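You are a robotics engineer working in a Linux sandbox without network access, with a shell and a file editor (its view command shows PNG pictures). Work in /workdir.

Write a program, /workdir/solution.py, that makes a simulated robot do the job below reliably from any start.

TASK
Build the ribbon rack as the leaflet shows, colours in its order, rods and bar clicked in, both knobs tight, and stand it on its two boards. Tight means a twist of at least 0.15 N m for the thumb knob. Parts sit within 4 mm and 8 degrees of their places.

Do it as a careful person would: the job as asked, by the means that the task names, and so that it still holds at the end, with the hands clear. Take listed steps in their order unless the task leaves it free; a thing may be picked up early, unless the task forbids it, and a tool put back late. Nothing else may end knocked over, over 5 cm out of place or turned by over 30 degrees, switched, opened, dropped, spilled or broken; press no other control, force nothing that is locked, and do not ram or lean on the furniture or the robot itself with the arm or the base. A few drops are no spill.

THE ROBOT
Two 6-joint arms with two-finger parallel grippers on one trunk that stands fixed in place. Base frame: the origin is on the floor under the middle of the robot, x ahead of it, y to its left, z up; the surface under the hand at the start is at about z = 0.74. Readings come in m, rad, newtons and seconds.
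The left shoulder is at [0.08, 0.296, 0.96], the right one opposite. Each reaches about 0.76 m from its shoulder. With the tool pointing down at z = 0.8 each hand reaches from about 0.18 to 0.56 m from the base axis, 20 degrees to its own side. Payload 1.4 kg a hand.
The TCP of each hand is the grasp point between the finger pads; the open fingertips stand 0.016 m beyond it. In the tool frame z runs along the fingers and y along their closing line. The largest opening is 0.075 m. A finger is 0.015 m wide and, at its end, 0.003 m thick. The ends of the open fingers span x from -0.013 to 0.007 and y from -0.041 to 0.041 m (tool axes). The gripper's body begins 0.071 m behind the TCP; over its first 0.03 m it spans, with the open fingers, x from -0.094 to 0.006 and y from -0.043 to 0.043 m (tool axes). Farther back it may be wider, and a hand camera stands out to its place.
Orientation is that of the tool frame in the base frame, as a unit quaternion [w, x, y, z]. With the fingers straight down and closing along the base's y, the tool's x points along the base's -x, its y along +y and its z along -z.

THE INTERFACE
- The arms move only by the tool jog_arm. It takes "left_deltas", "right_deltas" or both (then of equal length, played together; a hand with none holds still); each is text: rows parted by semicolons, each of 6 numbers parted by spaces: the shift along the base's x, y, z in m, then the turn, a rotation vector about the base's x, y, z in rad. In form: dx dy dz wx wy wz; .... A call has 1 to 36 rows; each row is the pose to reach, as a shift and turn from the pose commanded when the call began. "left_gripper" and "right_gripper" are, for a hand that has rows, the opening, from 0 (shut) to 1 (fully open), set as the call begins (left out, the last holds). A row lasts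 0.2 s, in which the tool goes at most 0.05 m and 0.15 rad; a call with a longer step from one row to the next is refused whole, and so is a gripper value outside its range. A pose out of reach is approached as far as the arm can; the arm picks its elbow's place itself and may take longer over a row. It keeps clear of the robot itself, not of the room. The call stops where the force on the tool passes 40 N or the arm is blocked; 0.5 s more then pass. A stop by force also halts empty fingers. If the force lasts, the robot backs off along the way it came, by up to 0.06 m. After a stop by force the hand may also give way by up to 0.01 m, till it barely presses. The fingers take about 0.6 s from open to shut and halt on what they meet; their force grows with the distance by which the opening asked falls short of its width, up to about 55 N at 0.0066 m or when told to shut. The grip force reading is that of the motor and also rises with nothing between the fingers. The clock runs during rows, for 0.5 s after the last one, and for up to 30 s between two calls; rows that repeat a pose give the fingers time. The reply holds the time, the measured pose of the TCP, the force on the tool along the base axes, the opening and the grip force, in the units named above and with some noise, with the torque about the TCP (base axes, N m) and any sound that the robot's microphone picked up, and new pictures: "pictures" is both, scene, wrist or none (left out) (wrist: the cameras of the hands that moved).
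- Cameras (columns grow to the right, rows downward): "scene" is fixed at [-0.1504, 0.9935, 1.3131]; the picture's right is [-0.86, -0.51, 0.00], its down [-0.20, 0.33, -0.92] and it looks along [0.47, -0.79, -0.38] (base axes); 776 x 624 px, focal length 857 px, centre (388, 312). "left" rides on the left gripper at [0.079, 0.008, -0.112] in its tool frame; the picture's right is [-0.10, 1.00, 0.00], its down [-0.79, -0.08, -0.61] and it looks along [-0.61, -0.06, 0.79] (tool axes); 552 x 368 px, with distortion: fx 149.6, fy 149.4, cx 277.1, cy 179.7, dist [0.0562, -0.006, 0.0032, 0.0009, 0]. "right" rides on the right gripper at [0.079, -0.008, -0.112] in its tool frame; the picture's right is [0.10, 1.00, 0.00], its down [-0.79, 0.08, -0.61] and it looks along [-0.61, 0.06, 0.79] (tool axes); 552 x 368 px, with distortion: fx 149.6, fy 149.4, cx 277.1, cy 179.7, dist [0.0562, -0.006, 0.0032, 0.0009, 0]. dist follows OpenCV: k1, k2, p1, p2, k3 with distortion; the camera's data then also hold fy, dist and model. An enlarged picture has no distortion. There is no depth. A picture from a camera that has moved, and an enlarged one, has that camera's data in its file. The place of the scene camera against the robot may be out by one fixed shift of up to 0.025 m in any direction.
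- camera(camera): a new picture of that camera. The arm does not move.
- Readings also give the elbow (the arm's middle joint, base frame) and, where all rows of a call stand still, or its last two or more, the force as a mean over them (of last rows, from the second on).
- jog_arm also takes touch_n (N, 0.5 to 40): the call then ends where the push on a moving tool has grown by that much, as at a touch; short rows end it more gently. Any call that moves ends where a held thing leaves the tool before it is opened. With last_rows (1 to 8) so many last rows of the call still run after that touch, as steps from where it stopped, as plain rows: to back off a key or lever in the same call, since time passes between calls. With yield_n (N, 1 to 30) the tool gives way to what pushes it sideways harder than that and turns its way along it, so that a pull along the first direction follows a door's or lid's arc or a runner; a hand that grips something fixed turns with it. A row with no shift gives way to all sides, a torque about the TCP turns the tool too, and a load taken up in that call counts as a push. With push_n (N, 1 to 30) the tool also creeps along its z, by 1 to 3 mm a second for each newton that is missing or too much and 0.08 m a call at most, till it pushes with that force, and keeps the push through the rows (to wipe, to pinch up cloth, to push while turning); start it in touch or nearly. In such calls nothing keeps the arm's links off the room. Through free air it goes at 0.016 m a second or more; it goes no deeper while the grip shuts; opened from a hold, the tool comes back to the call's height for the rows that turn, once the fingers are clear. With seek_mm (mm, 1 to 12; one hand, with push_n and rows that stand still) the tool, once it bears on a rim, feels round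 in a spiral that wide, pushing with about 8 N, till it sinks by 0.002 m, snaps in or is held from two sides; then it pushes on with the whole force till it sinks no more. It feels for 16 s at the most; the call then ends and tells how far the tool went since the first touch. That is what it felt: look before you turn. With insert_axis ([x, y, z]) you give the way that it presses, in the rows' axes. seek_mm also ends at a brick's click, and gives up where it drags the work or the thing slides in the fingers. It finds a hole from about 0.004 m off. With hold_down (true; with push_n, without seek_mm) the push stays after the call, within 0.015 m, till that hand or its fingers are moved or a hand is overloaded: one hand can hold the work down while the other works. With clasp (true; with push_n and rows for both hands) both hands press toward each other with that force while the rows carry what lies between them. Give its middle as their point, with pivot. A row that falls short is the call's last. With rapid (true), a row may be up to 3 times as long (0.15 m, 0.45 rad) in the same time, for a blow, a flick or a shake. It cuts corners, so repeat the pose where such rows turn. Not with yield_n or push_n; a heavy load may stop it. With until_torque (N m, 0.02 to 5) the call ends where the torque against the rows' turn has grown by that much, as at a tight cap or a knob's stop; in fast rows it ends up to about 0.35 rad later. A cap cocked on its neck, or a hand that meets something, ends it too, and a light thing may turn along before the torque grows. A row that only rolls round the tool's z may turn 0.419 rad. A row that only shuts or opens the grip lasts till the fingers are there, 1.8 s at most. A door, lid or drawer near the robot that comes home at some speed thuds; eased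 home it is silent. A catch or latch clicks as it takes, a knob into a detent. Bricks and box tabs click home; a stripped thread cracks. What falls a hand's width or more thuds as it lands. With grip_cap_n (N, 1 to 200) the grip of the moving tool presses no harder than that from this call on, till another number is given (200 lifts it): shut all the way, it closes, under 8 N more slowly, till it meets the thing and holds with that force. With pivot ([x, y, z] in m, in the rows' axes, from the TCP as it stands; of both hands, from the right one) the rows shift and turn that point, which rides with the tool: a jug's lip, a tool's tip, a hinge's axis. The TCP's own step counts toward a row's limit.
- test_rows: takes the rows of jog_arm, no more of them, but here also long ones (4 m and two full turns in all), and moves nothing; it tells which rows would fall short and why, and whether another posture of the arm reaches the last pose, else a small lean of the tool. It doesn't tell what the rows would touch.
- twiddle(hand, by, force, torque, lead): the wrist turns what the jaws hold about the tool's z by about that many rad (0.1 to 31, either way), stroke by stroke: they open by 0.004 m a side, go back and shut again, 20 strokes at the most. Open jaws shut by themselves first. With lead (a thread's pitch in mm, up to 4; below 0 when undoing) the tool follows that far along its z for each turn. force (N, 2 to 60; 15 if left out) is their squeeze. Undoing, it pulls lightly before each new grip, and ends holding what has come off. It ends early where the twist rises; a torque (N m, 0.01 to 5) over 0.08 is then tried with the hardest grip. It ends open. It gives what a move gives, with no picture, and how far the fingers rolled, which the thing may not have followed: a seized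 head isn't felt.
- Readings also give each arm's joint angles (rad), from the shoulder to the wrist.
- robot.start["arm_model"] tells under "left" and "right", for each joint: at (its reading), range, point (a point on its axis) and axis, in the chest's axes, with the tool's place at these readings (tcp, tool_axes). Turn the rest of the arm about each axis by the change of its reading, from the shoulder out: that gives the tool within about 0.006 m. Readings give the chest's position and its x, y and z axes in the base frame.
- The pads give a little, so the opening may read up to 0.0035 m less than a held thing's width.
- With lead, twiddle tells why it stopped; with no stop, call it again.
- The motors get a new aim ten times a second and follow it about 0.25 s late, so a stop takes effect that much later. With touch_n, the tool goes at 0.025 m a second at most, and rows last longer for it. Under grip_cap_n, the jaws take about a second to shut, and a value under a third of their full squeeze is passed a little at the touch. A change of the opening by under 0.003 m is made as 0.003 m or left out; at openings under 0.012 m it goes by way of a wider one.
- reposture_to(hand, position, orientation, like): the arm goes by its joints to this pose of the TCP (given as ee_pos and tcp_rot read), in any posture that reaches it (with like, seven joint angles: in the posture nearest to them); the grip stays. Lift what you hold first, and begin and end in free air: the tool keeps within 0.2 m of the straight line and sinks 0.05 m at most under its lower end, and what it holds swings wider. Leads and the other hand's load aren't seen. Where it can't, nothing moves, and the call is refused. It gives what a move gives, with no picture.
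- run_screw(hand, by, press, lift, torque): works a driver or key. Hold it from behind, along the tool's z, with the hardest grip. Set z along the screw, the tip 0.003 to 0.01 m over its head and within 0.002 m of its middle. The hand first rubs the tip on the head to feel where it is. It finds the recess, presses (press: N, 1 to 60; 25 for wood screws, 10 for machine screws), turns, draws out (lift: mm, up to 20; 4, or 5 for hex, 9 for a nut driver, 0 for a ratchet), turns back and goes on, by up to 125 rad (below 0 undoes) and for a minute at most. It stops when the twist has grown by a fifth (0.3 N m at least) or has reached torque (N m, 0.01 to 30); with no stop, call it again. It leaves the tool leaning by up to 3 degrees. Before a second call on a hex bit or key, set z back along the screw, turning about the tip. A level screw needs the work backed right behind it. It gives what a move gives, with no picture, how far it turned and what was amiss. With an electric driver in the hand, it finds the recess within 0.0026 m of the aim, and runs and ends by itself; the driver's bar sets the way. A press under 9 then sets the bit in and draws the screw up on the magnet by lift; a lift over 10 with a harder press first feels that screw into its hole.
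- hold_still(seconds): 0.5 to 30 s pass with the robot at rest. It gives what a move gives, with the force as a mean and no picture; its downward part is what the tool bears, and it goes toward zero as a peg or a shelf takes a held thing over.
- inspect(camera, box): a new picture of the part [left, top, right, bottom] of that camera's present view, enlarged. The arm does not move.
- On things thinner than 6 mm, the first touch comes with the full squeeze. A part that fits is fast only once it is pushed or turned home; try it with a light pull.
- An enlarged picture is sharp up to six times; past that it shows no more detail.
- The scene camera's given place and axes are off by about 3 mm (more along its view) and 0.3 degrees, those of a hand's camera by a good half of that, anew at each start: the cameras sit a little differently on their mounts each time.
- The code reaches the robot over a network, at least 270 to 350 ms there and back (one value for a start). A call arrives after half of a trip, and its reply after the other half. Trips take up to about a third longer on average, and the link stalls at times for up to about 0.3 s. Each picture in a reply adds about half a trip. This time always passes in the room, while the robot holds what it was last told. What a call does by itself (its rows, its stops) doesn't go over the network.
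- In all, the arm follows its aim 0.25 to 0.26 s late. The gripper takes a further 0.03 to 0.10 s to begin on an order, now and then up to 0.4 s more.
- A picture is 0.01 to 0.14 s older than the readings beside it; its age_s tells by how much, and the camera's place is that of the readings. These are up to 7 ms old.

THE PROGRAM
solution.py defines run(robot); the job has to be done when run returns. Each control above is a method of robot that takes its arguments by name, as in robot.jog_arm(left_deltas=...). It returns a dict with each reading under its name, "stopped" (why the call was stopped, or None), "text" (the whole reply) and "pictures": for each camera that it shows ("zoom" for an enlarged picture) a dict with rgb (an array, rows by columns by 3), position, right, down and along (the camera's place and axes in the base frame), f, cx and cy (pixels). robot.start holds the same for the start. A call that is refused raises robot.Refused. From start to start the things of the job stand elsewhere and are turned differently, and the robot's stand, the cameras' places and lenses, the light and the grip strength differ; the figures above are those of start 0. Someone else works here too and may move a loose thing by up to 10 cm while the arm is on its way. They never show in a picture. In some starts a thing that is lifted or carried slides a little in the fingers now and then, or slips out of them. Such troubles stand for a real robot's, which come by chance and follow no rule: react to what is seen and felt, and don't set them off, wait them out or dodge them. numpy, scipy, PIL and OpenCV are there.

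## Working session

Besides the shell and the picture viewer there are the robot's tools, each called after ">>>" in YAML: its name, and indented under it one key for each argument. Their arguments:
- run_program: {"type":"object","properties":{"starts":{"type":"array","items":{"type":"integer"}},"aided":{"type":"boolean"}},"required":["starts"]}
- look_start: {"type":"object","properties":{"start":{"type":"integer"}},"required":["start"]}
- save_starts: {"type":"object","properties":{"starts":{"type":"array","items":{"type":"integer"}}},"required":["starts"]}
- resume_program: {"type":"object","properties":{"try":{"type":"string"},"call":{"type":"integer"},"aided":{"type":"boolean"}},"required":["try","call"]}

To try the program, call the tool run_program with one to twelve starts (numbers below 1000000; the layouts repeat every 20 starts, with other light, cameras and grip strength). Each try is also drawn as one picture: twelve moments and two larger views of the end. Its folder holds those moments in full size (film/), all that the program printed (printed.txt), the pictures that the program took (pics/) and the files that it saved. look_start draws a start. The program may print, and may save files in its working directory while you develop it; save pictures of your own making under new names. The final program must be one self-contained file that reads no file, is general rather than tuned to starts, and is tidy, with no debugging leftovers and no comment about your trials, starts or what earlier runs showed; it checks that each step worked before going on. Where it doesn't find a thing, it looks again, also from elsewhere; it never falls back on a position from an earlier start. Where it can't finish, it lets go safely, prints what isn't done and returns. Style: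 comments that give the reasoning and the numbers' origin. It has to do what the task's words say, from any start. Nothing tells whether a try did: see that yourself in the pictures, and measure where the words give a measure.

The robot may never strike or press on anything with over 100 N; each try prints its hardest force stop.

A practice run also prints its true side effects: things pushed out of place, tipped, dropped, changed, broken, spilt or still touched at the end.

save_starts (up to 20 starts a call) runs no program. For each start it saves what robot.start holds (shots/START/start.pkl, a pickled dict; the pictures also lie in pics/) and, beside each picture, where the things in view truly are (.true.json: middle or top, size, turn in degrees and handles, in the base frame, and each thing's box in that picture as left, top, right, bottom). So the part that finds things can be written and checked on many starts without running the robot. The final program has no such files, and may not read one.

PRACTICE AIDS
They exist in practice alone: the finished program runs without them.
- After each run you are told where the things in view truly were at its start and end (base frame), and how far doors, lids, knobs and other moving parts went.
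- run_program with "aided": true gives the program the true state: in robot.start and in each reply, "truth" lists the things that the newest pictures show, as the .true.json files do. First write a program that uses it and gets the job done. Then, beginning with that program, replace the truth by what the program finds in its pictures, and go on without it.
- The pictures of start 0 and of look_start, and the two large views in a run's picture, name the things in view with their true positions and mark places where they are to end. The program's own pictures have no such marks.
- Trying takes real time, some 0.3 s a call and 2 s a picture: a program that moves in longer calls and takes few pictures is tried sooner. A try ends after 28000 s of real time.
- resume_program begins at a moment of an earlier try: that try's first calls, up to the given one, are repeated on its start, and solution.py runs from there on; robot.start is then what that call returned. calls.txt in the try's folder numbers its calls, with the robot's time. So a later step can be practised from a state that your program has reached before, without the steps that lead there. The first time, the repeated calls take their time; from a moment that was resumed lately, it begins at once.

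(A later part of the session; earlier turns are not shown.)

```bash
cd /workdir && cat src/c_shapes.py src/d_vision.py
```

```text
# ---------------------------------------------------------------------------------------------------------------------
# The parts' shapes, measured in enlarged pictures. z runs along the rods.

# Paint: hue in degrees, its tolerance, and the least saturation (about two thirds of what the part shows).
PAINTS = {"teal": (185, 22, 0.26), "wood": (31, 11, 0.25), "red": (-2, 13, 0.40), "orange": (22, 10, 0.42),
          "yellow": (48, 11, 0.45), "green": (133, 26, 0.26), "blue": (225, 16, 0.38), "purple": (269, 20, 0.30),
          "pink": (333, 14, 0.24), "knob": (2, 13, 0.24)}

# Boards: origin under the middle, x toward the square-cornered edge that they stand on, y away from the bar.
BOARD_WIDTH, BOARD_LENGTH, BOARD_THICK = 58 * MM, 172 * MM, 14 * MM
HOLES = {name: np.array([-3, y, 0]) * MM for name, y in (("bar", -68), ("middle", -16), ("far", 50))}
# Rods and bar: origin at the lower shoulder, which comes to rest on the teal board.
TENON, SPAN, STUD, PIN = 12 * MM, 92 * MM, 25 * MM, 12 * MM
ROLL_RADIUS = 26 * MM
ROLL_HEIGHTS = {"red": 18 * MM, "orange": 22 * MM, "yellow": 24 * MM, "green": 26 * MM,
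                "purple": 26 * MM, "blue": 24 * MM, "pink": 22 * MM, "black": 18 * MM}
KNOB_RADIUS, KNOB_FOOT, KNOB_HEIGHT = 12.7 * MM, 4 * MM, 15 * MM
TRAY_WIDTH, TRAY_RIM = 180 * MM, 11 * MM

EDGE_STEP = 1 * MM
# One row for each point on an edge. `out` leads off the painted face; `border` tells that the paint ends there.
EDGE = np.dtype([("at", float, 3), ("along", float, 3), ("out", float, 3), ("paint", "U8"), ("border", bool)])


def edges(at, along, out, paint, border=True):
    result = np.zeros(len(at), EDGE)
    result["at"], result["along"], result["out"], result["paint"], result["border"] = at, along, out, paint, border
    return result


def circle(radius, centre=(0, 0), start=0.0, sweep=2 * np.pi):
    count = int(max(24, radius * sweep / EDGE_STEP))
    angles = start + sweep * (np.arange(count) + 0.5) / count
    return np.asarray(centre)[:2] + radius * np.c_[np.cos(angles), np.sin(angles)]


def screens(planes, eye, points):
    """Which points a convex body hides from the eye. It is given by its planes: normal . x + offset <= 0 inside."""
    at_eye = planes[:, :3] @ eye + planes[:, 3]
    closing = at_eye - (points @ planes[:, :3].T + planes[:, 3])
    share = at_eye / np.where(np.abs(closing) < 1e-12, 1e-12, closing)
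    enter = np.where(closing >= 0, share, 0).max(axis=1)
    leave = np.where(closing < 0, share, 1).min(axis=1)
    return np.maximum(enter, 0) < np.minimum(leave, 1)


class Prism:
    """A convex outline (anticlockwise) drawn out along z. `rims` tells whether its lower and upper rim show clearly."""

    def __init__(self, outline, low, high, paint, rims=(True, True)):
        self.low, self.high, self.paint, self.rims = low, high, paint, rims
        self.corners = np.c_[outline, np.zeros(len(outline))]
        sides = np.roll(self.corners, -1, axis=0) - self.corners
        self.normals = np.cross(unit(sides), UP)
        counts = np.maximum(1, np.round(np.linalg.norm(sides, axis=1) / EDGE_STEP)).astype(int)
        self.side = np.repeat(np.arange(len(sides)), counts)
        shares = np.concatenate([(np.arange(count) + 0.5) / count for count in counts])
        self.rim = self.corners[self.side] + shares[:, None] * sides[self.side]
        offsets = -(self.normals * self.corners).sum(axis=1)
        self.planes = np.r_[np.c_[self.normals, offsets], [[0, 0, 1, -high], [0, 0, -1, low]]]
        # The skin is a sparse set of points on the surface, for measuring how near a hand comes.
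        loop = self.rim[::4]
        self.skin = np.concatenate([loop + z * UP for z in np.linspace(low, high, 2 + int((high - low) / (8 * MM)))]
                                   + [loop[::2] * share + high * UP for share in (0.2, 0.6)])

    def edges(self, eye):
        facing = (self.normals * (eye - self.corners)).sum(axis=1) > 0
        front, out = facing[self.side], self.normals[self.side]
        found = []
        for height, way, clear in ((self.low, -1, self.rims[0]), (self.high, 1, self.rims[1])):
            face_seen = (eye[2] - height) * way > 0
            rim = edges(self.rim + height * UP, np.cross(UP, out), out if face_seen else way * UP, self.paint,
                        front != face_seen)
            found.append(rim[clear & (front | face_seen)])
        heights = np.arange(self.low + EDGE_STEP / 2, self.high, EDGE_STEP)[:, None]
        for corner in np.flatnonzero(facing != np.roll(facing, 1)):
            out = unit(self.normals[corner] + self.normals[corner - 1])
            found.append(edges(self.corners[corner] + heights * UP, UP, out, self.paint))
        return np.concatenate(found)


class Marking:
    """Edges that hide nothing: a ring on a face, or a traced line."""

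    planes, skin = None, np.zeros((0, 3))

    def __init__(self, points, seen_from=None):
        self.points, self.seen_from = points, seen_from

    def edges(self, eye):
        if self.seen_from is None:
            return self.points
        # A face that is seen at a grazing angle shows its markings too squashed to use.
        return self.points[unit(eye - self.points["at"]) @ self.seen_from > 0.2]


def drum(radius, low, high, paint, rims=(True, True)):
    return Prism(circle(radius), low, high, paint, rims)


def ring(radius, height, paint, painted_inside, centre=(0, 0), face=1):
    flat = circle(radius, centre)
    out = unit(np.c_[flat - np.asarray(centre)[:2], np.zeros(len(flat))])
    points = edges(np.c_[flat, np.full(len(flat), height)], np.cross(UP, out), out if painted_inside else -out, paint)
    return Marking(points, face * UP)


def board_shape(paint, bore):
    x, y, wide, tight = BOARD_WIDTH / 2, BOARD_LENGTH / 2, 24 * MM, 11.6 * MM
    outline = np.r_[[[x, -y], [x, y]], circle(wide, (wide - x, y - wide), np.pi / 2, np.pi / 2),
                    circle(tight, (tight - x, tight - y), np.pi, np.pi / 2)]
    # The paint ends at the foot of each hole's 1 mm chamfer.
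    holes = [ring(bore, BOARD_THICK - 1 * MM, paint, False, centre) for centre in HOLES.values()]
    return [Prism(outline, 0, BOARD_THICK, paint)] + holes


def rod_shape(paint, radius, tip):
    chamfer = 1.2 * MM
    return [drum(4 * MM, chamfer - TENON, 0, paint, (True, False)),
            drum(radius, 0, SPAN - chamfer, paint),
            drum(3 * MM, SPAN, SPAN + tip - chamfer, "metal", (False, False)),
            drum(3 * MM - chamfer, SPAN + tip - chamfer / 2, SPAN + tip, "metal", (False, True))]


def roll_shape(colour):
    height = ROLL_HEIGHTS[colour]
    # Each face is a coloured ring between a cream hub and a cream rim.
    faces = [ring(radius, z, colour, inside, face=face) for radius, inside in ((11 * MM, False), (24 * MM, True))
             for z, face in ((height, 1), (0, -1))]
    return [drum(25.2 * MM, 2 * MM, height - 2 * MM, colour, (False, False))] + faces


def tray_shape(length):
    """Only the rim matters. Origin in the middle, x along the tray."""
    corners = np.array([[1, -1], [1, 1], [-1, 1], [-1, -1]]) * [length / 2, TRAY_WIDTH / 2]
    shape = Prism(corners, 0, TRAY_RIM, "metal")
    shape.skin = shape.rim[::3] + TRAY_RIM * UP
    return [shape]


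def knob_shape():
    return [drum(KNOB_RADIUS, KNOB_FOOT, KNOB_HEIGHT - 0.8 * MM, "knob"), ring(3.3 * MM, KNOB_HEIGHT, "knob", False)]


class Part(Frame):
    """A frame with a shape. It takes part in pictures only once it has been found."""

    def __init__(self, belief, kind, name, shape, paint):
        super().__init__(belief)
        self.kind, self.name, self.shape, self.paint = kind, name, shape, paint
        self.skin = np.concatenate([piece.skin for piece in shape])
        self.rough = 0.3 * MM if kind == "knob" else 0     # a knob's flutes stray this far from its outline
        self.found = False
        self.fallen = False     # it may lie aslant on something
        self.sunk = False       # a rod's tenon is out of sight in a socket

    def loosen(self, sigma):
        if self.parent is None:
            # On the table, across and along mean level and upright, however the part lies.
            sigma = np.sqrt(np.kron(np.eye(2), self.local[:3, :3].T ** 2) @ sigma ** 2)
        # How a round part is turned about its axis neither shows nor matters.
        super().loosen(sigma * [1, 1, 1, 1, 1, self.kind not in ("rod", "roll", "knob")])

    def rides_on(self, carrier):
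        return self.parent is carrier or isinstance(self.parent, Part) and self.parent.rides_on(carrier)

    def edges(self, eye):
        """The edges that face the eye, in base axes."""
        here = self.pose
        result = np.concatenate([piece.edges(put(inverse(here), eye)) for piece in self.shape])
        if self.sunk:
            result = result[result["at"][:, 2] > -0.1 * MM]
        result["at"] = put(here, result["at"])
        result["along"] = result["along"] @ here[:3, :3].T
        result["out"] = result["out"] @ here[:3, :3].T
        return result

    def hides(self, eye, points, margin):
        """Which points lie behind this part, grown by `margin`."""
        back = inverse(self.pose)
        eye, points = put(back, eye), put(back, points)
        hidden = np.zeros(len(points), bool)
        for piece in self.shape:
            if piece.planes is not None:
                hidden |= screens(piece.planes - [0, 0, 0, margin], eye, points)
        return hidden


# ---------------------------------------------------------------------------------------------------------------------
# Pictures, and matching parts in them.

def soft(value, limit, width):
    """A soft test of value > limit."""
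    return np.clip((value - limit) / width + 0.5, 0, 1)


def sample(image, pixels):
    """Values between the pixels; a pixel's middle lies at half coordinates."""
    return map_coordinates(image, [pixels[..., 1] - 0.5, pixels[..., 0] - 0.5], order=1, mode="nearest")


def white_balance(rgb):
    """Gains that make the table grey: it is the bright, nearly colourless area in the picture's upper half."""
    upper = rgb[:len(rgb) // 2].reshape(-1, 3).astype(np.float32)
    bright = upper.max(axis=1)
    table = (bright > np.percentile(bright, 60)) & (upper.min(axis=1) > 0.7 * bright)
    white = np.median(upper[table], axis=0) if table.any() else np.ones(3)
    return (white.mean() / white).astype(np.float32)


class Lens:
    """Maps points in a camera's own axes to pixels and back."""

    def __init__(self, data):
        self.focal = np.array([data["f"], data.get("fy", data["f"])])
        self.centre = np.array([data["cx"], data["cy"]])
        self.distortion = np.array(data.get("dist", np.zeros(5)), float)
        self.size = np.array(data["rgb"].shape[1::-1])

    def distort(self, flat):
        k1, k2, p1, p2, k3 = self.distortion
        x, y = flat[..., 0], flat[..., 1]
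        r2 = x * x + y * y
        bulge = 1 + np.minimum(r2, 5) * (k1 + np.minimum(r2, 5) * (k2 + np.minimum(r2, 5) * k3))
        return np.stack([x * bulge + 2 * p1 * x * y + p2 * (r2 + 2 * x * x),
                         y * bulge + p1 * (r2 + 2 * y * y) + 2 * p2 * x * y], axis=-1)

    def project(self, points):
        return self.distort(points[..., :2] / np.maximum(points[..., 2:], 1e-3)) * self.focal + self.centre

    def rays(self, pixels):
        target = (np.asarray(pixels, float) - self.centre) / self.focal
        flat = target.copy()
        for _ in range(8):
            flat += 0.9 * (target - self.distort(flat))
        return np.concatenate([flat, np.ones(flat.shape[:-1] + (1,))], axis=-1)


class Picture:
    """One picture of a hand's camera. It is valid until that arm moves."""

    def __init__(self, data, camera, gains):
        self.lens, self.camera = Lens(data), camera
        self.rgb = data["rgb"].astype(np.float32) * gains
        self.hsv = cv2.cvtColor(cv2.GaussianBlur(self.rgb, (0, 0), 0.8) / 255, cv2.COLOR_RGB2HSV)
        self.white = np.percentile(self.hsv[..., 2], 90)
        self.cache = {}

    def project(self, points):
        return self.lens.project(put(inverse(self.camera.pose), points))

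    def on_level(self, pixels, height):
        """Where the pixels' rays meet a level plane (far away for rays that do not)."""
        rays = self.lens.rays(pixels) @ self.camera.pose[:3, :3].T
        eye = self.camera.position
        return eye + rays * ((height - eye[2]) / np.minimum(rays[..., 2:], -1e-3))

    def paint(self, name, lenient=False):
        """How well each pixel fits a paint, from 0 to 1. The lenient test allows for a hand's shadow: there all is very
        dark, so that black is only what is darker than its neighbours, and the bluish room light shifts a pale hue by
        up to 25 degrees."""
        if (name, lenient) not in self.cache:
            hue, saturation, value = np.moveaxis(self.hsv, 2, 0)
            value = value / self.white
            if name == "black":
                limit = np.minimum(0.4, 1.5 * cv2.erode(value, np.ones((17, 17))) + 0.07) if lenient else 0.4
                fit = soft(limit, value, 0.35 * limit)
            else:
                middle, tolerance, least = PAINTS[name]
                tolerance += lenient * (18 if name == "pink" else 8)
                off = np.abs((hue - middle + 180) % 360 - 180)
                fit = soft(tolerance, off, 6) * soft(saturation, least, 0.1) * soft(value, 0.04 if lenient else 0.16, 0.05)
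            self.cache[name, lenient] = fit
        return self.cache[name, lenient]

    def grain(self, blur):
        """Edge strength by direction (xx, xy, yy), capped so that faint edges count nearly as much as bold ones."""
        if blur not in self.cache:
            smooth = cv2.GaussianBlur(self.rgb, (0, 0), 1.2)
            dx, dy = (cv2.Sobel(smooth, -1, a, b, scale=0.125) for a, b in ((1, 0), (0, 1)))
            tensor = np.stack([(dx * dx).sum(2), (dx * dy).sum(2), (dy * dy).sum(2)], axis=2)
            tensor /= tensor[..., :1] + tensor[..., 2:] + 16
            self.cache[blur] = cv2.GaussianBlur(tensor, (0, 0), blur)
        return self.cache[blur]

    def painted(self, points, inside, outside):
        """How well the pixels on both sides of edges fit their paint. Bare metal may look like anything."""
        result = np.ones(inside.shape[:-1])
        for name in set(points["paint"]) - {"metal"}:
            these, fit = points["paint"] == name, self.paint(name, lenient=True)
            border = points["border"][these, None]
            result[these] = sample(fit, inside[these]) * (1 - 0.7 * border * sample(fit, outside[these]))
        return result


class Outline:
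    """A part's visible edges in a picture, and how they move with a twist of the part."""

    SPACING = 4     # pixels between edge points; closer ones would tell nothing new

    def __init__(self, picture, part, others):
        eye, origin = picture.camera.position, part.position
        # What is fixed to the teal board is matched along with it, as the board itself comes to be mostly hidden.
        whole = [part] + [other for other in others if other.parent is part and other.kind in ("rod", "board")]
        points = np.concatenate([piece.edges(eye) for piece in whole])
        pixels = picture.project(points["at"])
        keep = np.all((pixels > 4) & (pixels < picture.lens.size - 4), axis=1)
        points, pixels = points[keep], pixels[keep]
        cells = np.c_[np.floor(pixels / self.SPACING), points["border"]]
        keep = np.sort(np.unique(cells, axis=0, return_index=True)[1])
        points = points[keep]
        # A part's own pieces are shrunk and the sight lines ended early, so that an edge does not hide itself.
        short = points["at"] + 2.5 * MM * unit(eye - points["at"])
        hidden = np.zeros(len(points), bool)
        for other in {*whole, *others}:
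            hidden |= other.hides(eye, short, (-0.2 if other in whole else 0.6) * MM)
        points = points[~hidden]
        pixels, step = picture.project(points["at"]), 0.1 * MM
        by_shift = np.stack([picture.project(points["at"] + step * e) - pixels for e in np.eye(3)], axis=2) / step
        by_turn = np.cross((points["at"] - origin)[:, None, :], by_shift)
        along = unit(np.einsum("nij,nj->ni", by_shift, points["along"]))
        normals = np.c_[along[:, 1], -along[:, 0]]
        normals *= np.sign(np.einsum("ni,nij,nj->n", normals, by_shift, points["out"]))[:, None]
        # Two edges that run side by side a few pixels apart would be mistaken for each other.
        across, lengthwise = (np.abs(axes @ pixels.T - (axes * pixels).sum(axis=1)[:, None])
                              for axes in (normals, along))
        parallel = np.abs(normals @ normals.T) > 0.97
        keep = ~(parallel & (across > 0.8) & (across < 3.5) & (lengthwise < self.SPACING)).any(axis=1)
        self.points, self.pixels, self.normals = points[keep], pixels[keep], normals[keep]
        self.motion = np.concatenate([by_shift, by_turn], axis=2)[keep]
        self.slopes = np.einsum("ni,nij->nj", self.normals, self.motion)
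        # Points along a long side all say the same; those on ends, corners and holes are worth more. An edge between
        # two faces of one paint shows only in some light.
        worth = (parallel & (across < 4))[keep].sum(axis=1) ** -0.6 * np.where(self.points["border"], 1, 0.2)
        self.worth = worth / max(worth.sum(), 1e-9)

    def rate(self, picture, twists, blur):
        """A rough score for each of many twists."""
        few = np.searchsorted(np.cumsum(self.worth), (np.arange(100) + 0.5) / 100)
        normals = self.normals[few, None]
        pixels = self.pixels[few, None] + np.einsum("nij,mj->nmi", self.motion[few], twists)
        column, row = np.moveaxis(np.clip(pixels, 0, picture.lens.size - 1).astype(int), 2, 0)
        tensor = picture.grain(blur)[row, column]
        x, y = normals[..., 0], normals[..., 1]
        across = tensor[..., 0] * x * x + 2 * tensor[..., 1] * x * y + tensor[..., 2] * y * y
        gap = (1.5 + blur / 2) * normals
        return (across * (0.1 + picture.painted(self.points[few], pixels - gap, pixels + gap))).mean(axis=0)

    def roughly(self, picture, spread):
        """The best twist within a covariance, by sampling ever more closely round the best samples."""
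        random = np.random.default_rng(0)
        values, vectors = np.linalg.eigh(spread)
        root = vectors * np.sqrt(np.maximum(values, 0))
        reach = np.sqrt(np.mean(np.square(self.slopes @ root).sum(axis=1)))
        best, scale = np.zeros((1, 6)), 1.3
        while True:
            blur = int(np.clip(reach * scale / 4, 1, 6))
            trials = best[random.integers(len(best), size=500)] + scale * random.normal(size=(500, 6))
            trials = np.r_[best, trials]
            scores = self.rate(picture, trials @ root.T, blur) * np.exp(-np.square(trials).sum(axis=1) / 150)
            best, scale = trials[np.argsort(-scores)[:8]], scale / 2.2
            if reach * scale < 0.7:
                return root @ best[0]

    def measure(self, picture, window):
        """For each point: how far off along its normal the edge really is, and how sure that is."""
        steps = np.arange(-window - 4, window + 4.1, 0.5)
        normals = self.normals[:, None]
        line = self.pixels[:, None] + steps[None, :, None] * normals
        sideways = normals[..., ::-1] * [1, -1]
        profile = np.stack([sum(sample(picture.rgb[..., c], line + k * sideways) for k in (-1, 0, 1)) / 3
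                            for c in range(3)], axis=2)
        slope = 2 * np.linalg.norm(gaussian_filter1d(profile, 1.6, axis=1, order=1), axis=2)
        peak = (slope >= np.roll(slope, 1, axis=1)) & (slope > np.roll(slope, -1, axis=1)) & (np.abs(steps) <= window)
        sure = peak * soft(slope, 3, 4) * picture.painted(self.points, line - 2.5 * normals, line + 2.5 * normals)
        pick = (sure * np.sqrt(slope) * np.exp(-np.square(steps / window))).argmax(axis=1)
        pick = np.clip(pick, 5, len(steps) - 6)
        rows = np.arange(len(pick))
        # The lens blurs light, not the picture's gamma-coded values: the edge is the middle of the step in light.
        light = (profile[rows[:, None], pick[:, None] + np.arange(-5, 6)] / 255) ** 2.2
        rise = np.maximum(np.einsum("nsc,nc->ns", np.diff(light, axis=1), light[:, -1] - light[:, 0]), 0) ** 2
        middle = rise @ (np.arange(10) - 4.5) / np.maximum(rise.sum(axis=1), 1e-20) / 2
        return steps[pick] + middle, sure[rows, pick]


class Match:
    """Fits one part in one picture, starting from the estimate. Nothing is changed until `accept`."""

    EDGE_NOISE = 0.35                           # pixels
    INDEPENDENT = 40                            # neighbouring points share their errors: count at most this many
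    FLOOR = doubt(0.12, 0.12, 0.08, 0.08)       # the shapes and the lens are known no better

    def __init__(self, picture, part, others, search=None):
        self.part, self.camera, self.quality, self.count = part, picture.camera, 0.0, 0
        start, sway = part.local, self.sway()
        self.spread = sway @ part.belief.cov @ sway.T + np.diag(self.FLOOR ** 2)
        self.twist = np.zeros(6)
        spread = self.spread
        if search is not None:
            spread = np.linalg.inv(np.linalg.inv(spread) + np.diag(search ** -2.0))
        base, carrier = part.pose, pose() if part.parent is None else part.parent.pose
        try:
            for window in (None, 5, 3, 2):
                part.local = inverse(carrier) @ nudged(base, self.twist)
                self.outline = Outline(picture, part, others)
                self.count = len(self.outline.points)
                if self.count < 10:
                    self.quality = 0.0
                    return
                if window is None:
                    self.twist = self.outline.roughly(picture, spread)
                else:
                    self.refine(picture, window)
        finally:
            part.local = start
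        self.pose = nudged(base, self.twist)

    def refine(self, picture, window):
        rough = self.part.rough * np.linalg.norm(self.outline.slopes[:, :3], axis=1).max()
        offsets, sure = self.outline.measure(picture, window + rough)
        # A seventh unknown takes up how much wider or narrower the blur makes the whole part look.
        slopes = np.c_[self.outline.slopes, np.ones(self.count)]
        offsets = offsets + slopes[:, :6] @ self.twist
        prior = np.zeros((7, 7))
        prior[:6, :6], prior[6, 6] = np.linalg.inv(self.spread), 0.25 ** -2
        solution = np.r_[self.twist, 0]
        for tolerance in np.geomspace(window, max(0.8, window / 3), 6) + 2 * rough:
            self.misses = offsets - slopes @ solution
            weights = sure / (1 + np.square(self.misses / tolerance)) ** 2
            weights *= min(1, self.INDEPENDENT / max(weights.sum(), 1e-9)) / (self.EDGE_NOISE + rough / 2) ** 2
            weight, pull = slopes.T @ (weights[:, None] * slopes), slopes.T @ (weights * offsets)
            solution = np.linalg.solve(weight + prior, pull)
        self.twist = solution[:6]
        share = weight[:6, 6] / (weight[6, 6] + prior[6, 6])
        self.weight, self.pull = weight[:6, :6] - np.outer(share, weight[6, :6]), pull[:6] - share * pull[6]
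        self.hits = (sure > 0.25) & (np.abs(self.misses) < 1.2 + rough)
        self.quality = self.hits @ self.outline.worth
        self.surprise = np.sqrt(self.twist @ prior[:6, :6] @ self.twist)

    def sway(self):
        return self.part.sway(self.part.position) - self.camera.sway(self.part.position)

    def accept(self):
        # What was measured is the part's pose against the camera, so it moves along as the camera's is corrected.
        damping = np.linalg.inv(np.eye(6) + self.weight @ np.diag(self.FLOOR ** 2))
        weight, slope = damping @ self.weight, damping @ (self.pull - self.weight @ self.twist)
        from_base = inverse(self.camera.pose)

        def observe():
            change = self.camera.pose @ from_base
            back = np.kron(np.eye(2), change[:3, :3].T)
            return back @ self.sway(), weight, slope + weight @ back @ twist_between(self.part.pose, change @ self.pose)

        self.part.belief.learn(observe)
```

```bash
cd /workdir && cat src/e_arm.py src/f_find.py
```

```text
# ---------------------------------------------------------------------------------------------------------------------
# The arms.

OPENING = 75 * MM
PAD_GIVE = 1.2 * MM     # the opening reads this much less than a held part's width


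class Block:
    """A convex piece of a hand. It hides things and can bump into them."""

    def __init__(self, corners):
        self.corners = np.asarray(corners, float)
        hull = ConvexHull(self.corners)
        self.planes = np.unique(hull.equations.round(9), axis=0)
        self.skin = (np.random.default_rng(0).dirichlet([0.4] * 3, 24) @ self.corners[hull.simplices]).reshape(-1, 3)

    def edges(self, eye):
        return np.zeros(0, EDGE)

    def distance(self, points):
        """From the nearest of these points; below zero if one is inside. Round corners it comes out a little short."""
        return (points @ self.planes[:, :3].T + self.planes[:, 3]).max(axis=1).min(initial=1.0)


def taper(*sections):
    """A block through rectangles (z, x from, x to, y from, y to) in mm, in tool axes."""
    return Block([np.array([x, y, z]) * MM for z, x0, x1, y0, y1 in sections for x in (x0, x1) for y in (y0, y1)])


# A finger on the +y or -y side, from its pad outward. Its shape is traced from the hand's own pictures.
FINGERS = {side: [taper((17, -7, 5.5, 0, 3 * side), (-14, -28, 6, 0, 8.5 * side)),
                  taper((-14, -28, 6, 0, 8.5 * side), (-62, -75, 6, 0, 33 * side))] for side in (1, -1)}


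def finger_trace(side):
    """The edges of an open fingertip that its camera sees against the table."""
    lines = []
    for start, end, out in (((4.7, 3.3, 12.5), (4.7, 7.2, -10), (0, 1, 0)), ((2.5, 0, 17.7), (-5, 0, 17.7), (0, 0, 1))):
        start, end = np.array([start, end]) * [1, side, 1] * MM
        points = np.linspace(start, end, 24)
        lines.append(edges(points + [0, side * OPENING / 2, 0], unit(end - start), np.multiply(out, [1, side, 1]),
                           "black"))
    return Marking(np.concatenate(lines))


def camera_pose(data):
    return pose(data["position"], squared_up(np.c_[data["right"], data["down"], data["along"]]))


# The rest of a hand: the palm with the fingers' rails, the wrist with its motor, and the camera.
BODY = [taper((-62, -94, 6, -75, 75), (-101, -94, 6, -75, 75)),
        taper((-101, -80, -6, -37, 37), (-190, -125, -6, -37, 37), (-270, -85, -6, -37, 37)),
        taper((-97, 64, 96, -22, 22), (-132, 64, 100, -22, 22))]
# The plate that the arms stand on overhangs the table's edge.
PLATE = Block([[x, y, z] for x in (-0.3, 0.16) for y in (-0.5, 0.5) for z in (0.80, 0.857)])


class Arm:
    """One arm: what it reads, how those readings err, and its moves. All poses given to it are true poses."""

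    JOINTS = [0, 1, 3, 4, 5, 6]         # the third of the seven readings is no real joint
    # The errors: each joint's zero, the shoulder's place, the sag of the four loaded joints, and a rest that changes
    # from move to move.
    ZEROS, SHOULDER, SAG, REST = slice(0, 6), slice(6, 12), slice(12, 16), slice(16, 22)
    DRIFT = doubt(0.8, 0.8, 0.2, 0.2)
    STIFFNESS = np.array([80, 80, 80, 10, 10, 10])      # N m per rad, from the force read against the lag
    PLAY = doubt(0.4, 0.2, 0.06, 0.08)      # the gears' play, at each move

    def __init__(self, robot, belief, side):
        self.robot, self.belief, self.side = robot, belief, side
        self.sign = 1 if side == "left" else -1     # the right arm is the left one's mirror image
        model, chest = robot.start["arm_model"][side], np.array(robot.start["chest position"])
        self.zero, self.limits, self.points, axes = (np.array(model[key], float)[self.JOINTS]
                                                     for key in ("at", "range", "point", "axis"))
        self.points, self.axes = self.points + chest, unit(axes)
        self.tool = pose(model["tcp"] + chest, squared_up(np.array(model["tool_axes"]).T))
        self.errors = np.zeros(22)
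        self.slot = belief.enrol(self, np.r_[[2.2 * DEG] * 6, doubt(5, 5, 0.6, 0.6), [0.6 * DEG] * 4, self.DRIFT])
        self.fingers = [Part(belief, "hand", "finger", FINGERS[sign], "black") for sign in (1, -1)]
        self.body = Part(belief, "hand", "palm", BODY[:2], "black")
        self.tips = Part(belief, "hand", "fingertips", [finger_trace(1), finger_trace(-1)], "black")
        for part in self.fingers + [self.body, self.tips]:
            part.parent = self
        self.angles, self.shots = self.zero, 1
        self.read(robot.start)
        self.command, self.droop = self.reading, np.zeros(6)
        data = robot.start["pictures"][side]
        self.mount = inverse(self.reading) @ camera_pose(data)
        self.camera = Frame(belief, self, self.mount, doubt(1.5, 3, 0.2, 0.2))
        self.lens, self.gains = Lens(data), white_balance(data["rgb"])

    def read(self, reply):
        w, x, y, z = reply[self.side + "_tcp_rot"]
        self.reading = pose(reply[self.side + "_ee_pos"], Rotation.from_quat([x, y, z, w]).as_matrix())
        self.width = reply[self.side + "_gripper_width"]
        self.force = np.array(reply[self.side + "_wrist_force"])
        self.torque = np.array(reply[self.side + "_torque"])
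        angles = np.array(reply[self.side + "_joint angles"])[self.JOINTS]
        # The changing rest is forgotten as the joints move on, over about a quarter of a radian.
        moved = np.linalg.norm(angles - self.angles)
        kept = np.exp(-moved / 0.25)
        rest = slice(self.slot.start + self.REST.start, self.slot.stop)
        self.errors[self.REST] *= kept
        self.belief.cov[rest, :] *= kept
        self.belief.cov[:, rest] *= kept
        self.belief.cov[rest, rest] += np.diag(self.DRIFT ** 2 * (1 - kept ** 2) + self.PLAY ** 2 * min(1, moved / 0.005))
        self.angles = angles
        for finger, sign in zip(self.fingers, (1, -1)):
            finger.local = pose([0, sign * self.width / 2, 0])
        self.correct(0)

    def correct(self, step):
        self.errors += step
        self.pose, self.by_error = self.truly(self.reading, self.angles)

    def sway(self, point):
        result = np.zeros((6, len(self.belief.cov)))
        result[:, self.slot] = lever(point - self.pose[:3, 3]) @ self.by_error
        return result

    def kinematics(self, angles):
        """The tool's pose at these joint angles, and its twist for each joint."""
        chain, axes, points = pose(), [], []
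        for axis, point, spin in zip(self.axes, self.points, turn(self.axes * (angles - self.zero)[:, None])):
            axes.append(chain[:3, :3] @ axis)
            points.append(put(chain, point))
            chain = chain @ pose(point - spin @ point, spin)
        tool = chain @ self.tool
        return tool, np.c_[np.cross(axes, tool[:3, 3] - points), axes].T

    def solve(self, reading):
        """Joint angles for a reading, and by how much the arm is too short for it. The first joint turns the plane in
        which the next three work; the axes of the last two meet in that plane, at the hub."""
        foot, shoulder, elbow, wrist = self.points[:4]
        hub = self.points[5] + self.axes[5] * np.dot(self.points[4] - self.points[5], self.axes[5])
        upper, fore, last = np.linalg.norm([elbow - shoulder, wrist - elbow, hub - wrist], axis=1)
        kink = self.zero[2] - angle_between(elbow - shoulder, wrist - elbow)
        hub = put(reading @ inverse(self.tool), hub)
        bearing = yaw_of(hub - foot)
        axes = turn(-bearing * UP) @ reading[:3, :3]
        dip = np.pi / 2 + wrapped(np.arctan2(axes[0, 2], axes[2, 2]) - np.pi / 2)
        out = np.linalg.norm((hub - foot)[:2]) - np.linalg.norm((shoulder - foot)[:2]) - last * np.sin(dip)
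        rise = hub[2] - shoulder[2] - last * np.cos(dip)
        bend = np.arccos(np.clip((out ** 2 + rise ** 2 - upper ** 2 - fore ** 2) / (2 * upper * fore), -1, 1))
        lean = np.arctan2(out, rise) - np.arctan2(fore * np.sin(bend), upper + fore * np.cos(bend))
        angles = [-self.sign * bearing, lean, bend + kink, dip - lean - bend - kink, np.arccos(-self.sign * axes[1, 2]),
                  self.sign * np.arctan2(-axes[1, 0], axes[1, 1])]
        return np.array(angles), max(0, np.hypot(out, rise) - upper - fore)

    def truly(self, reading, angles):
        """The true pose behind a reading, and its twist for each of the errors."""
        nominal, jacobian = self.kinematics(angles)
        load = jacobian[2, 1:5] / 0.3       # the lever of the hand's weight on each joint, in units of 0.3 m
        bent, jacobian = self.kinematics(angles + self.errors[self.ZEROS] + np.r_[0, self.errors[self.SAG] * load, 0])
        tool = bent @ inverse(nominal) @ reading
        from_shoulder = lever(tool[:3, 3] - self.points[0])
        tool = nudged(tool, from_shoulder @ self.errors[self.SHOULDER] + self.errors[self.REST])
        return tool, np.c_[jacobian, from_shoulder, jacobian[:, 1:5] * load, np.eye(6)]

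    def reading_for(self, target, rounds=3):
        reading = target
        for _ in range(rounds):
            reading = nudged(reading, twist_between(self.truly(reading, self.solve(reading)[0])[0], target))
        return reading

    def leeway(self, target):
        """How far (rad) the joints stay from their limits at this pose; below zero if it is out of reach. A nearly
        straight elbow counts as a limit, as small corrections would need large swings of it."""
        angles, short = self.solve(self.reading_for(target, rounds=1))
        spare = min((angles - self.limits[:, 0]).min(), (self.limits[:, 1] - angles).min(), angles[2] - 0.5)
        return spare - short / (50 * MM)

    def order(self, control, **arguments):
        reply = getattr(self.robot, control)(**arguments)
        self.read(reply)
        if reply["stopped"] or control == "twiddle":
            self.command, self.droop = self.reading, np.zeros(6)
        return reply

    def jog(self, commands, opening=None, **options):
        """Plays commanded poses, one to a row. The reply's text is that of all the calls this takes."""
        if opening is not None:
            options[self.side + "_gripper"] = float(np.clip(opening / OPENING, 0, 1))
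        text = ""
        for first in range(0, len(commands), 36):
            rows = commands[first:first + 36]
            options[self.side + "_deltas"] = ";".join(
                " ".join(f"{value:.5f}" for value in twist_between(self.command, row)) for row in rows)
            self.command = rows[-1]
            reply = self.order("jog_arm", **options)
            text += reply["text"]
            if reply["stopped"]:
                break
        return {**reply, "text": text}

    def wobble(self, rows, sizes):
        """Rows with a to and fro of all joints (sizes in mrad) laid over them. Dry friction holds a joint up to
        7 mrad off its aim; a wobble that dies away leaves it within about one."""
        shake = self.kinematics(self.solve(rows[-1])[0])[1] @ np.array([0.6, 1, -1, 0.8, 0.8, 0.8]) / 1000
        return [nudged(row, shake * size * (-1) ** count) for count, (row, size) in enumerate(zip(rows, sizes))]

    def command_for(self, target):
        return nudged(self.reading_for(target), self.droop)

    def move(self, *targets, stride=30 * MM, exact=False, **options):
        """Goes through true poses. An exact move is for free air only."""
        rows = [self.command]
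        for target in targets:
            # The arm trails its aim, so it would cut a corner where the aim did not wait.
            rows += rows[-1:] * (len(rows) > 1) + steps(rows[-1], self.command_for(target), stride)
        end = rows[-1:]
        if exact:
            rows += end * 2 + self.wobble(end * 8, np.linspace(10, 3, 8))
        reply = self.jog(rows[1:] + end * 3, **options)
        if exact and not reply["stopped"]:
            # Part of what is missing is friction, which will be different next time.
            self.droop += 0.6 * (twist_between(self.reading, self.command) - self.droop)
        return reply

    def settle(self, target, within, **options):
        """Exact moves until the tool is near enough."""
        for _ in range(4):
            if np.linalg.norm(twist_between(self.pose, target)[:2]) < within and abs(self.pose[2, 3] - target[2, 3]) < 1.5 * MM:
                break
            if self.move(target, exact=True, **options)["stopped"]:
                break

    def creep(self, target, **options):
        """A slow move that wobbles all the way, so that it keeps to its line and finds a chamfer."""
        rows = steps(self.command, self.command_for(target), 2 * MM)
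        rows = self.wobble(rows + rows[-1:] * 6, [8] * len(rows) + [8, 7, 6, 5, 4, 3]) + rows[-1:] * 2
        return self.jog(rows, **options)

    def pressing(self, newtons, reading):
        """The command that pushes straight down on what the tool touches at this reading. The joints are springs, so
        each is aimed as far beyond its place as its share of the load needs. Aiming the tool straight into the work
        would also push sideways, by about a third."""
        angles = self.solve(reading)[0]
        torques = -newtons * self.truly(reading, angles)[1][2, self.ZEROS]
        beyond = self.kinematics(angles + torques / self.STIFFNESS)[0] @ inverse(self.kinematics(angles)[0])
        return nudged(beyond @ reading, self.droop)

    def press(self, newtons):
        """Pushes straight down; 0 lets off."""
        rows = steps(self.command, self.pressing(newtons, self.reading), 4 * MM)
        return self.jog(rows + rows[-1:] * 3)

    def grip(self, opening, **options):
        return self.jog([self.command], opening, **options)

    def picture(self, points=None, margin=10):
        """A picture enlarged on these points (sharp up to six times), or the whole view."""
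        for _ in range(4):
            if points is None:
                data = self.robot.camera(camera=self.side)["pictures"][self.side]
            else:
                data = self.robot.inspect(camera=self.side, box=self.box(points, margin))["pictures"]["zoom"]
            # A picture is a little older than the camera's place that comes with it, so the arm has to be at rest.
            mount = inverse(self.reading) @ camera_pose(data)
            if np.linalg.norm(mount[:3, 3] - self.mount[:3, 3]) < 1.5 * MM:
                break
            self.order("hold_still", seconds=0.7)
        self.shots += 1
        self.mount = nudged(self.mount, twist_between(self.mount, mount) / self.shots)
        self.reading = camera_pose(data) @ inverse(self.mount)
        self.correct(0)
        return Picture(data, self.camera, self.gains)

    def box(self, points, margin):
        size = self.lens.size
        pixels = np.clip(self.lens.project(put(inverse(self.camera.pose), points)), 0, size)
        low, high = pixels.min(axis=0) - margin, pixels.max(axis=0) + margin
        half = size / 2 * np.clip(((high - low) / size).max(), 1 / 6, 0.9)
        middle = np.clip((low + high) / 2, half, size - half)
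        return [int(round(value)) for value in np.r_[middle - half, middle + half]]
# ---------------------------------------------------------------------------------------------------------------------
# Finding the parts and keeping track of them.

def overlap(first, second):
    """Share of their joint area that the convex hulls of two sets of pixels have in common."""
    first, second = (cv2.convexHull(points.astype(np.float32)) for points in (first, second))
    common = cv2.intersectConvexConvex(first, second)[0]
    return common / max(cv2.contourArea(first) + cv2.contourArea(second) - common, 1)


class Bench:
    """The arms and the parts."""

    GOOD = 0.6      # share of a part's visible edges that must be found in a picture

    def __init__(self, robot):
        self.robot, self.belief = robot, Belief()
        belief = self.belief
        self.left, self.right = Arm(robot, belief, "left"), Arm(robot, belief, "right")
        self.arms = [self.left, self.right]
        self.base = Part(belief, "board", "teal board", board_shape("teal", 4.5 * MM), "teal")
        self.lid = Part(belief, "board", "closing board", board_shape("wood", 4 * MM), "wood")
        self.bar = Part(belief, "rod", "guide bar", rod_shape("metal", 5.5 * MM, PIN), "metal")
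        self.rods = [Part(belief, "rod", "rod", rod_shape("wood", 6 * MM, STUD), "wood") for _ in range(2)]
        self.rolls = {colour: Part(belief, "roll", colour + " roll", roll_shape(colour), colour)
                      for colour in ROLL_HEIGHTS}
        self.knobs = [Part(belief, "knob", "knob", knob_shape(), "knob") for _ in range(2)]
        self.parts = [self.base, self.lid, self.bar, *self.rods, *self.rolls.values(), *self.knobs]
        self.trays = [Part(belief, "tray", "tray", tray_shape(length * MM), "metal") for length in (335, 300)]
        self.plate = Part(belief, "robot", "plate", [PLATE], "black")
        self.leaflet = (0.5, -0.3)      # x of its foot and y of its right end, at the least

    def solids(self):
        hands = [part for arm in self.arms for part in arm.fingers + [arm.body]]
        return hands + [self.plate] + [part for part in self.parts if part.found]

    def place_trays(self):
        """Both trays are laid out the same way every time, so the parts on them tell where they are."""
        centres = np.array([roll.position[:2] for roll in self.rolls.values()])
        middle = centres.mean(axis=0)
        along = np.linalg.svd(centres - middle)[2][0]
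        self.trays[0].local = pose([*middle, TABLE], turn(yaw_of(along) * UP))
        # The three sockets stand in a row across the rod tray, 112 mm beyond its middle.
        first, second, third = sorted((rod.position for rod in self.rods + [self.bar]), key=lambda at: at[1])
        axes = turn((yaw_of(third - first) - np.pi / 2) * UP)
        self.trays[1].local = pose([*(second - 112 * MM * axes[:, 0])[:2], TABLE], axes)
        # The leaflet stands at least 65 mm behind the sockets, ends at most 100 mm to the right of the middle one, and
        # leaves room for a hand beside a knob that lies that far back.
        others = [put(part.pose, part.skin)[:, 0].max() + 10 * MM for part in self.parts if part.kind != "knob"]
        beside = [knob.position[1] + 85 * MM for knob in self.knobs if knob.position[0] > second[0]]
        self.leaflet = (max(second[0] + 65 * MM, *others), max([second[1] - 100 * MM, *beside]))

    def floor(self, point):
        """Height of the table, or of a tray's floor, at a point."""
        spots = [put(inverse(tray.pose), [*point[:2], TRAY]) for tray in self.trays]
        inside = any((tray.shape[0].planes @ [*spot, 1]).max() < 0 for tray, spot in zip(self.trays, spots))
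        return TRAY if inside else TABLE

    def see(self, picture, part, search=None):
        """Learns from the part's look in a picture, if it is about where it is thought to be."""
        match = Match(picture, part, self.solids(), search)
        if match.quality < self.GOOD or match.surprise > 5:
            return False
        match.accept()
        return True

    def look(self, arm, *parts, also=(), margin=10):
        """One picture enlarged on the parts; tells for each whether it was seen."""
        shown = [*parts, *(fixed for fixed in [self.bar, *self.rods, self.lid] if fixed.parent in parts)]
        picture = arm.picture(np.concatenate([part.edges(arm.camera.position)["at"] for part in shown]), margin)
        seen = [self.see(picture, part) for part in parts]
        for part in also:
            self.see(picture, part)
        return seen

    def guesses(self, picture, part):
        """Poses of a loose part that would explain a patch of its paint, the likeliest first."""
        if part is self.bar:
            # Bare metal has no colour to go by, but the tray's three sockets are evenly spaced in a row.
            first, second = (rod.pose for rod in self.rods)
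            return [shifted(a, a[:3, 3] - b[:3, 3]) for a, b in ((first, second), (second, first))]
        foot, middle = {self.base: (TABLE, 12 * MM), self.lid: (TRAY, 12 * MM)}.get(part, (TRAY, 14 * MM))
        if part in self.rods:
            foot, middle = TRAY + 2 * MM + TENON, SPAN / 2
        count, labels = cv2.connectedComponents((picture.paint(part.paint) > 0.5).astype(np.uint8))
        rated = []
        for label in np.flatnonzero(np.bincount(labels.ravel()) >= 15)[1:]:
            pixels = np.argwhere(labels == label)[:, ::-1] + 0.5
            flat = picture.on_level(pixels, foot + middle)[:, :2]
            centre, size, angle = cv2.minAreaRect(flat.astype(np.float32))
            if part in self.rods:
                centre = picture.on_level(pixels.mean(axis=0), foot + middle)[:2]
            taken = any(other.found and other.kind == part.kind and other is not part
                        and np.linalg.norm(other.position[:2] - centre) < 20 * MM for other in self.parts)
            if taken or not (0.12 < centre[0] < 0.68 and -0.7 < centre[1] < 0.47):
                continue
            yaw = angle * DEG + (np.pi / 2 if size[0] > size[1] else 0)
            for flip in (0, np.pi) if part in (self.base, self.lid) else (0,):
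                part.local = pose([*centre, foot], turn((yaw + flip) * UP))
                points = part.edges(picture.camera.position)
                drawn = picture.project(points["at"][points["paint"] == part.paint])
                rated.append((overlap(pixels, drawn), part.local))
        return [guess for share, guess in sorted(rated, key=lambda pair: -pair[0])[:4] if share > 0.25]

    def spot(self, arm, overview, part):
        """Looks for a loose part anywhere in an overview, and checks each guess in an enlarged picture."""
        sigma = doubt(40, 2.5 if part in self.knobs else 0.5, 1 if part in self.rods + [self.bar] else 0.2, 30)
        if part.fallen:
            sigma = doubt(40, 6, 6, 30)
        part.found, part.sunk = False, part.kind == "rod"
        part.assume(None, pose(), sigma)
        guesses = self.guesses(overview, part)
        while guesses:
            # Guesses in one place differ only in their turn, and are judged in one picture.
            near = [np.linalg.norm(guess[:3, 3] - guesses[0][:3, 3]) < 5 * MM for guess in guesses]
            part.local = guesses[0]
            picture, matches = arm.picture(part.edges(arm.camera.position)["at"], margin=14), []
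            for guess in (guess for guess, here in zip(guesses, near) if here):
                part.local = guess
                matches.append((Match(picture, part, self.solids(), doubt(7, 7, 7, 5)), guess))
            match, part.local = max(matches, key=lambda pair: pair[0].quality)
            if match.quality >= self.GOOD:
                match.accept()
                part.found = True
                return True
            guesses = [guess for guess, here in zip(guesses, near) if not here]
        return False
```

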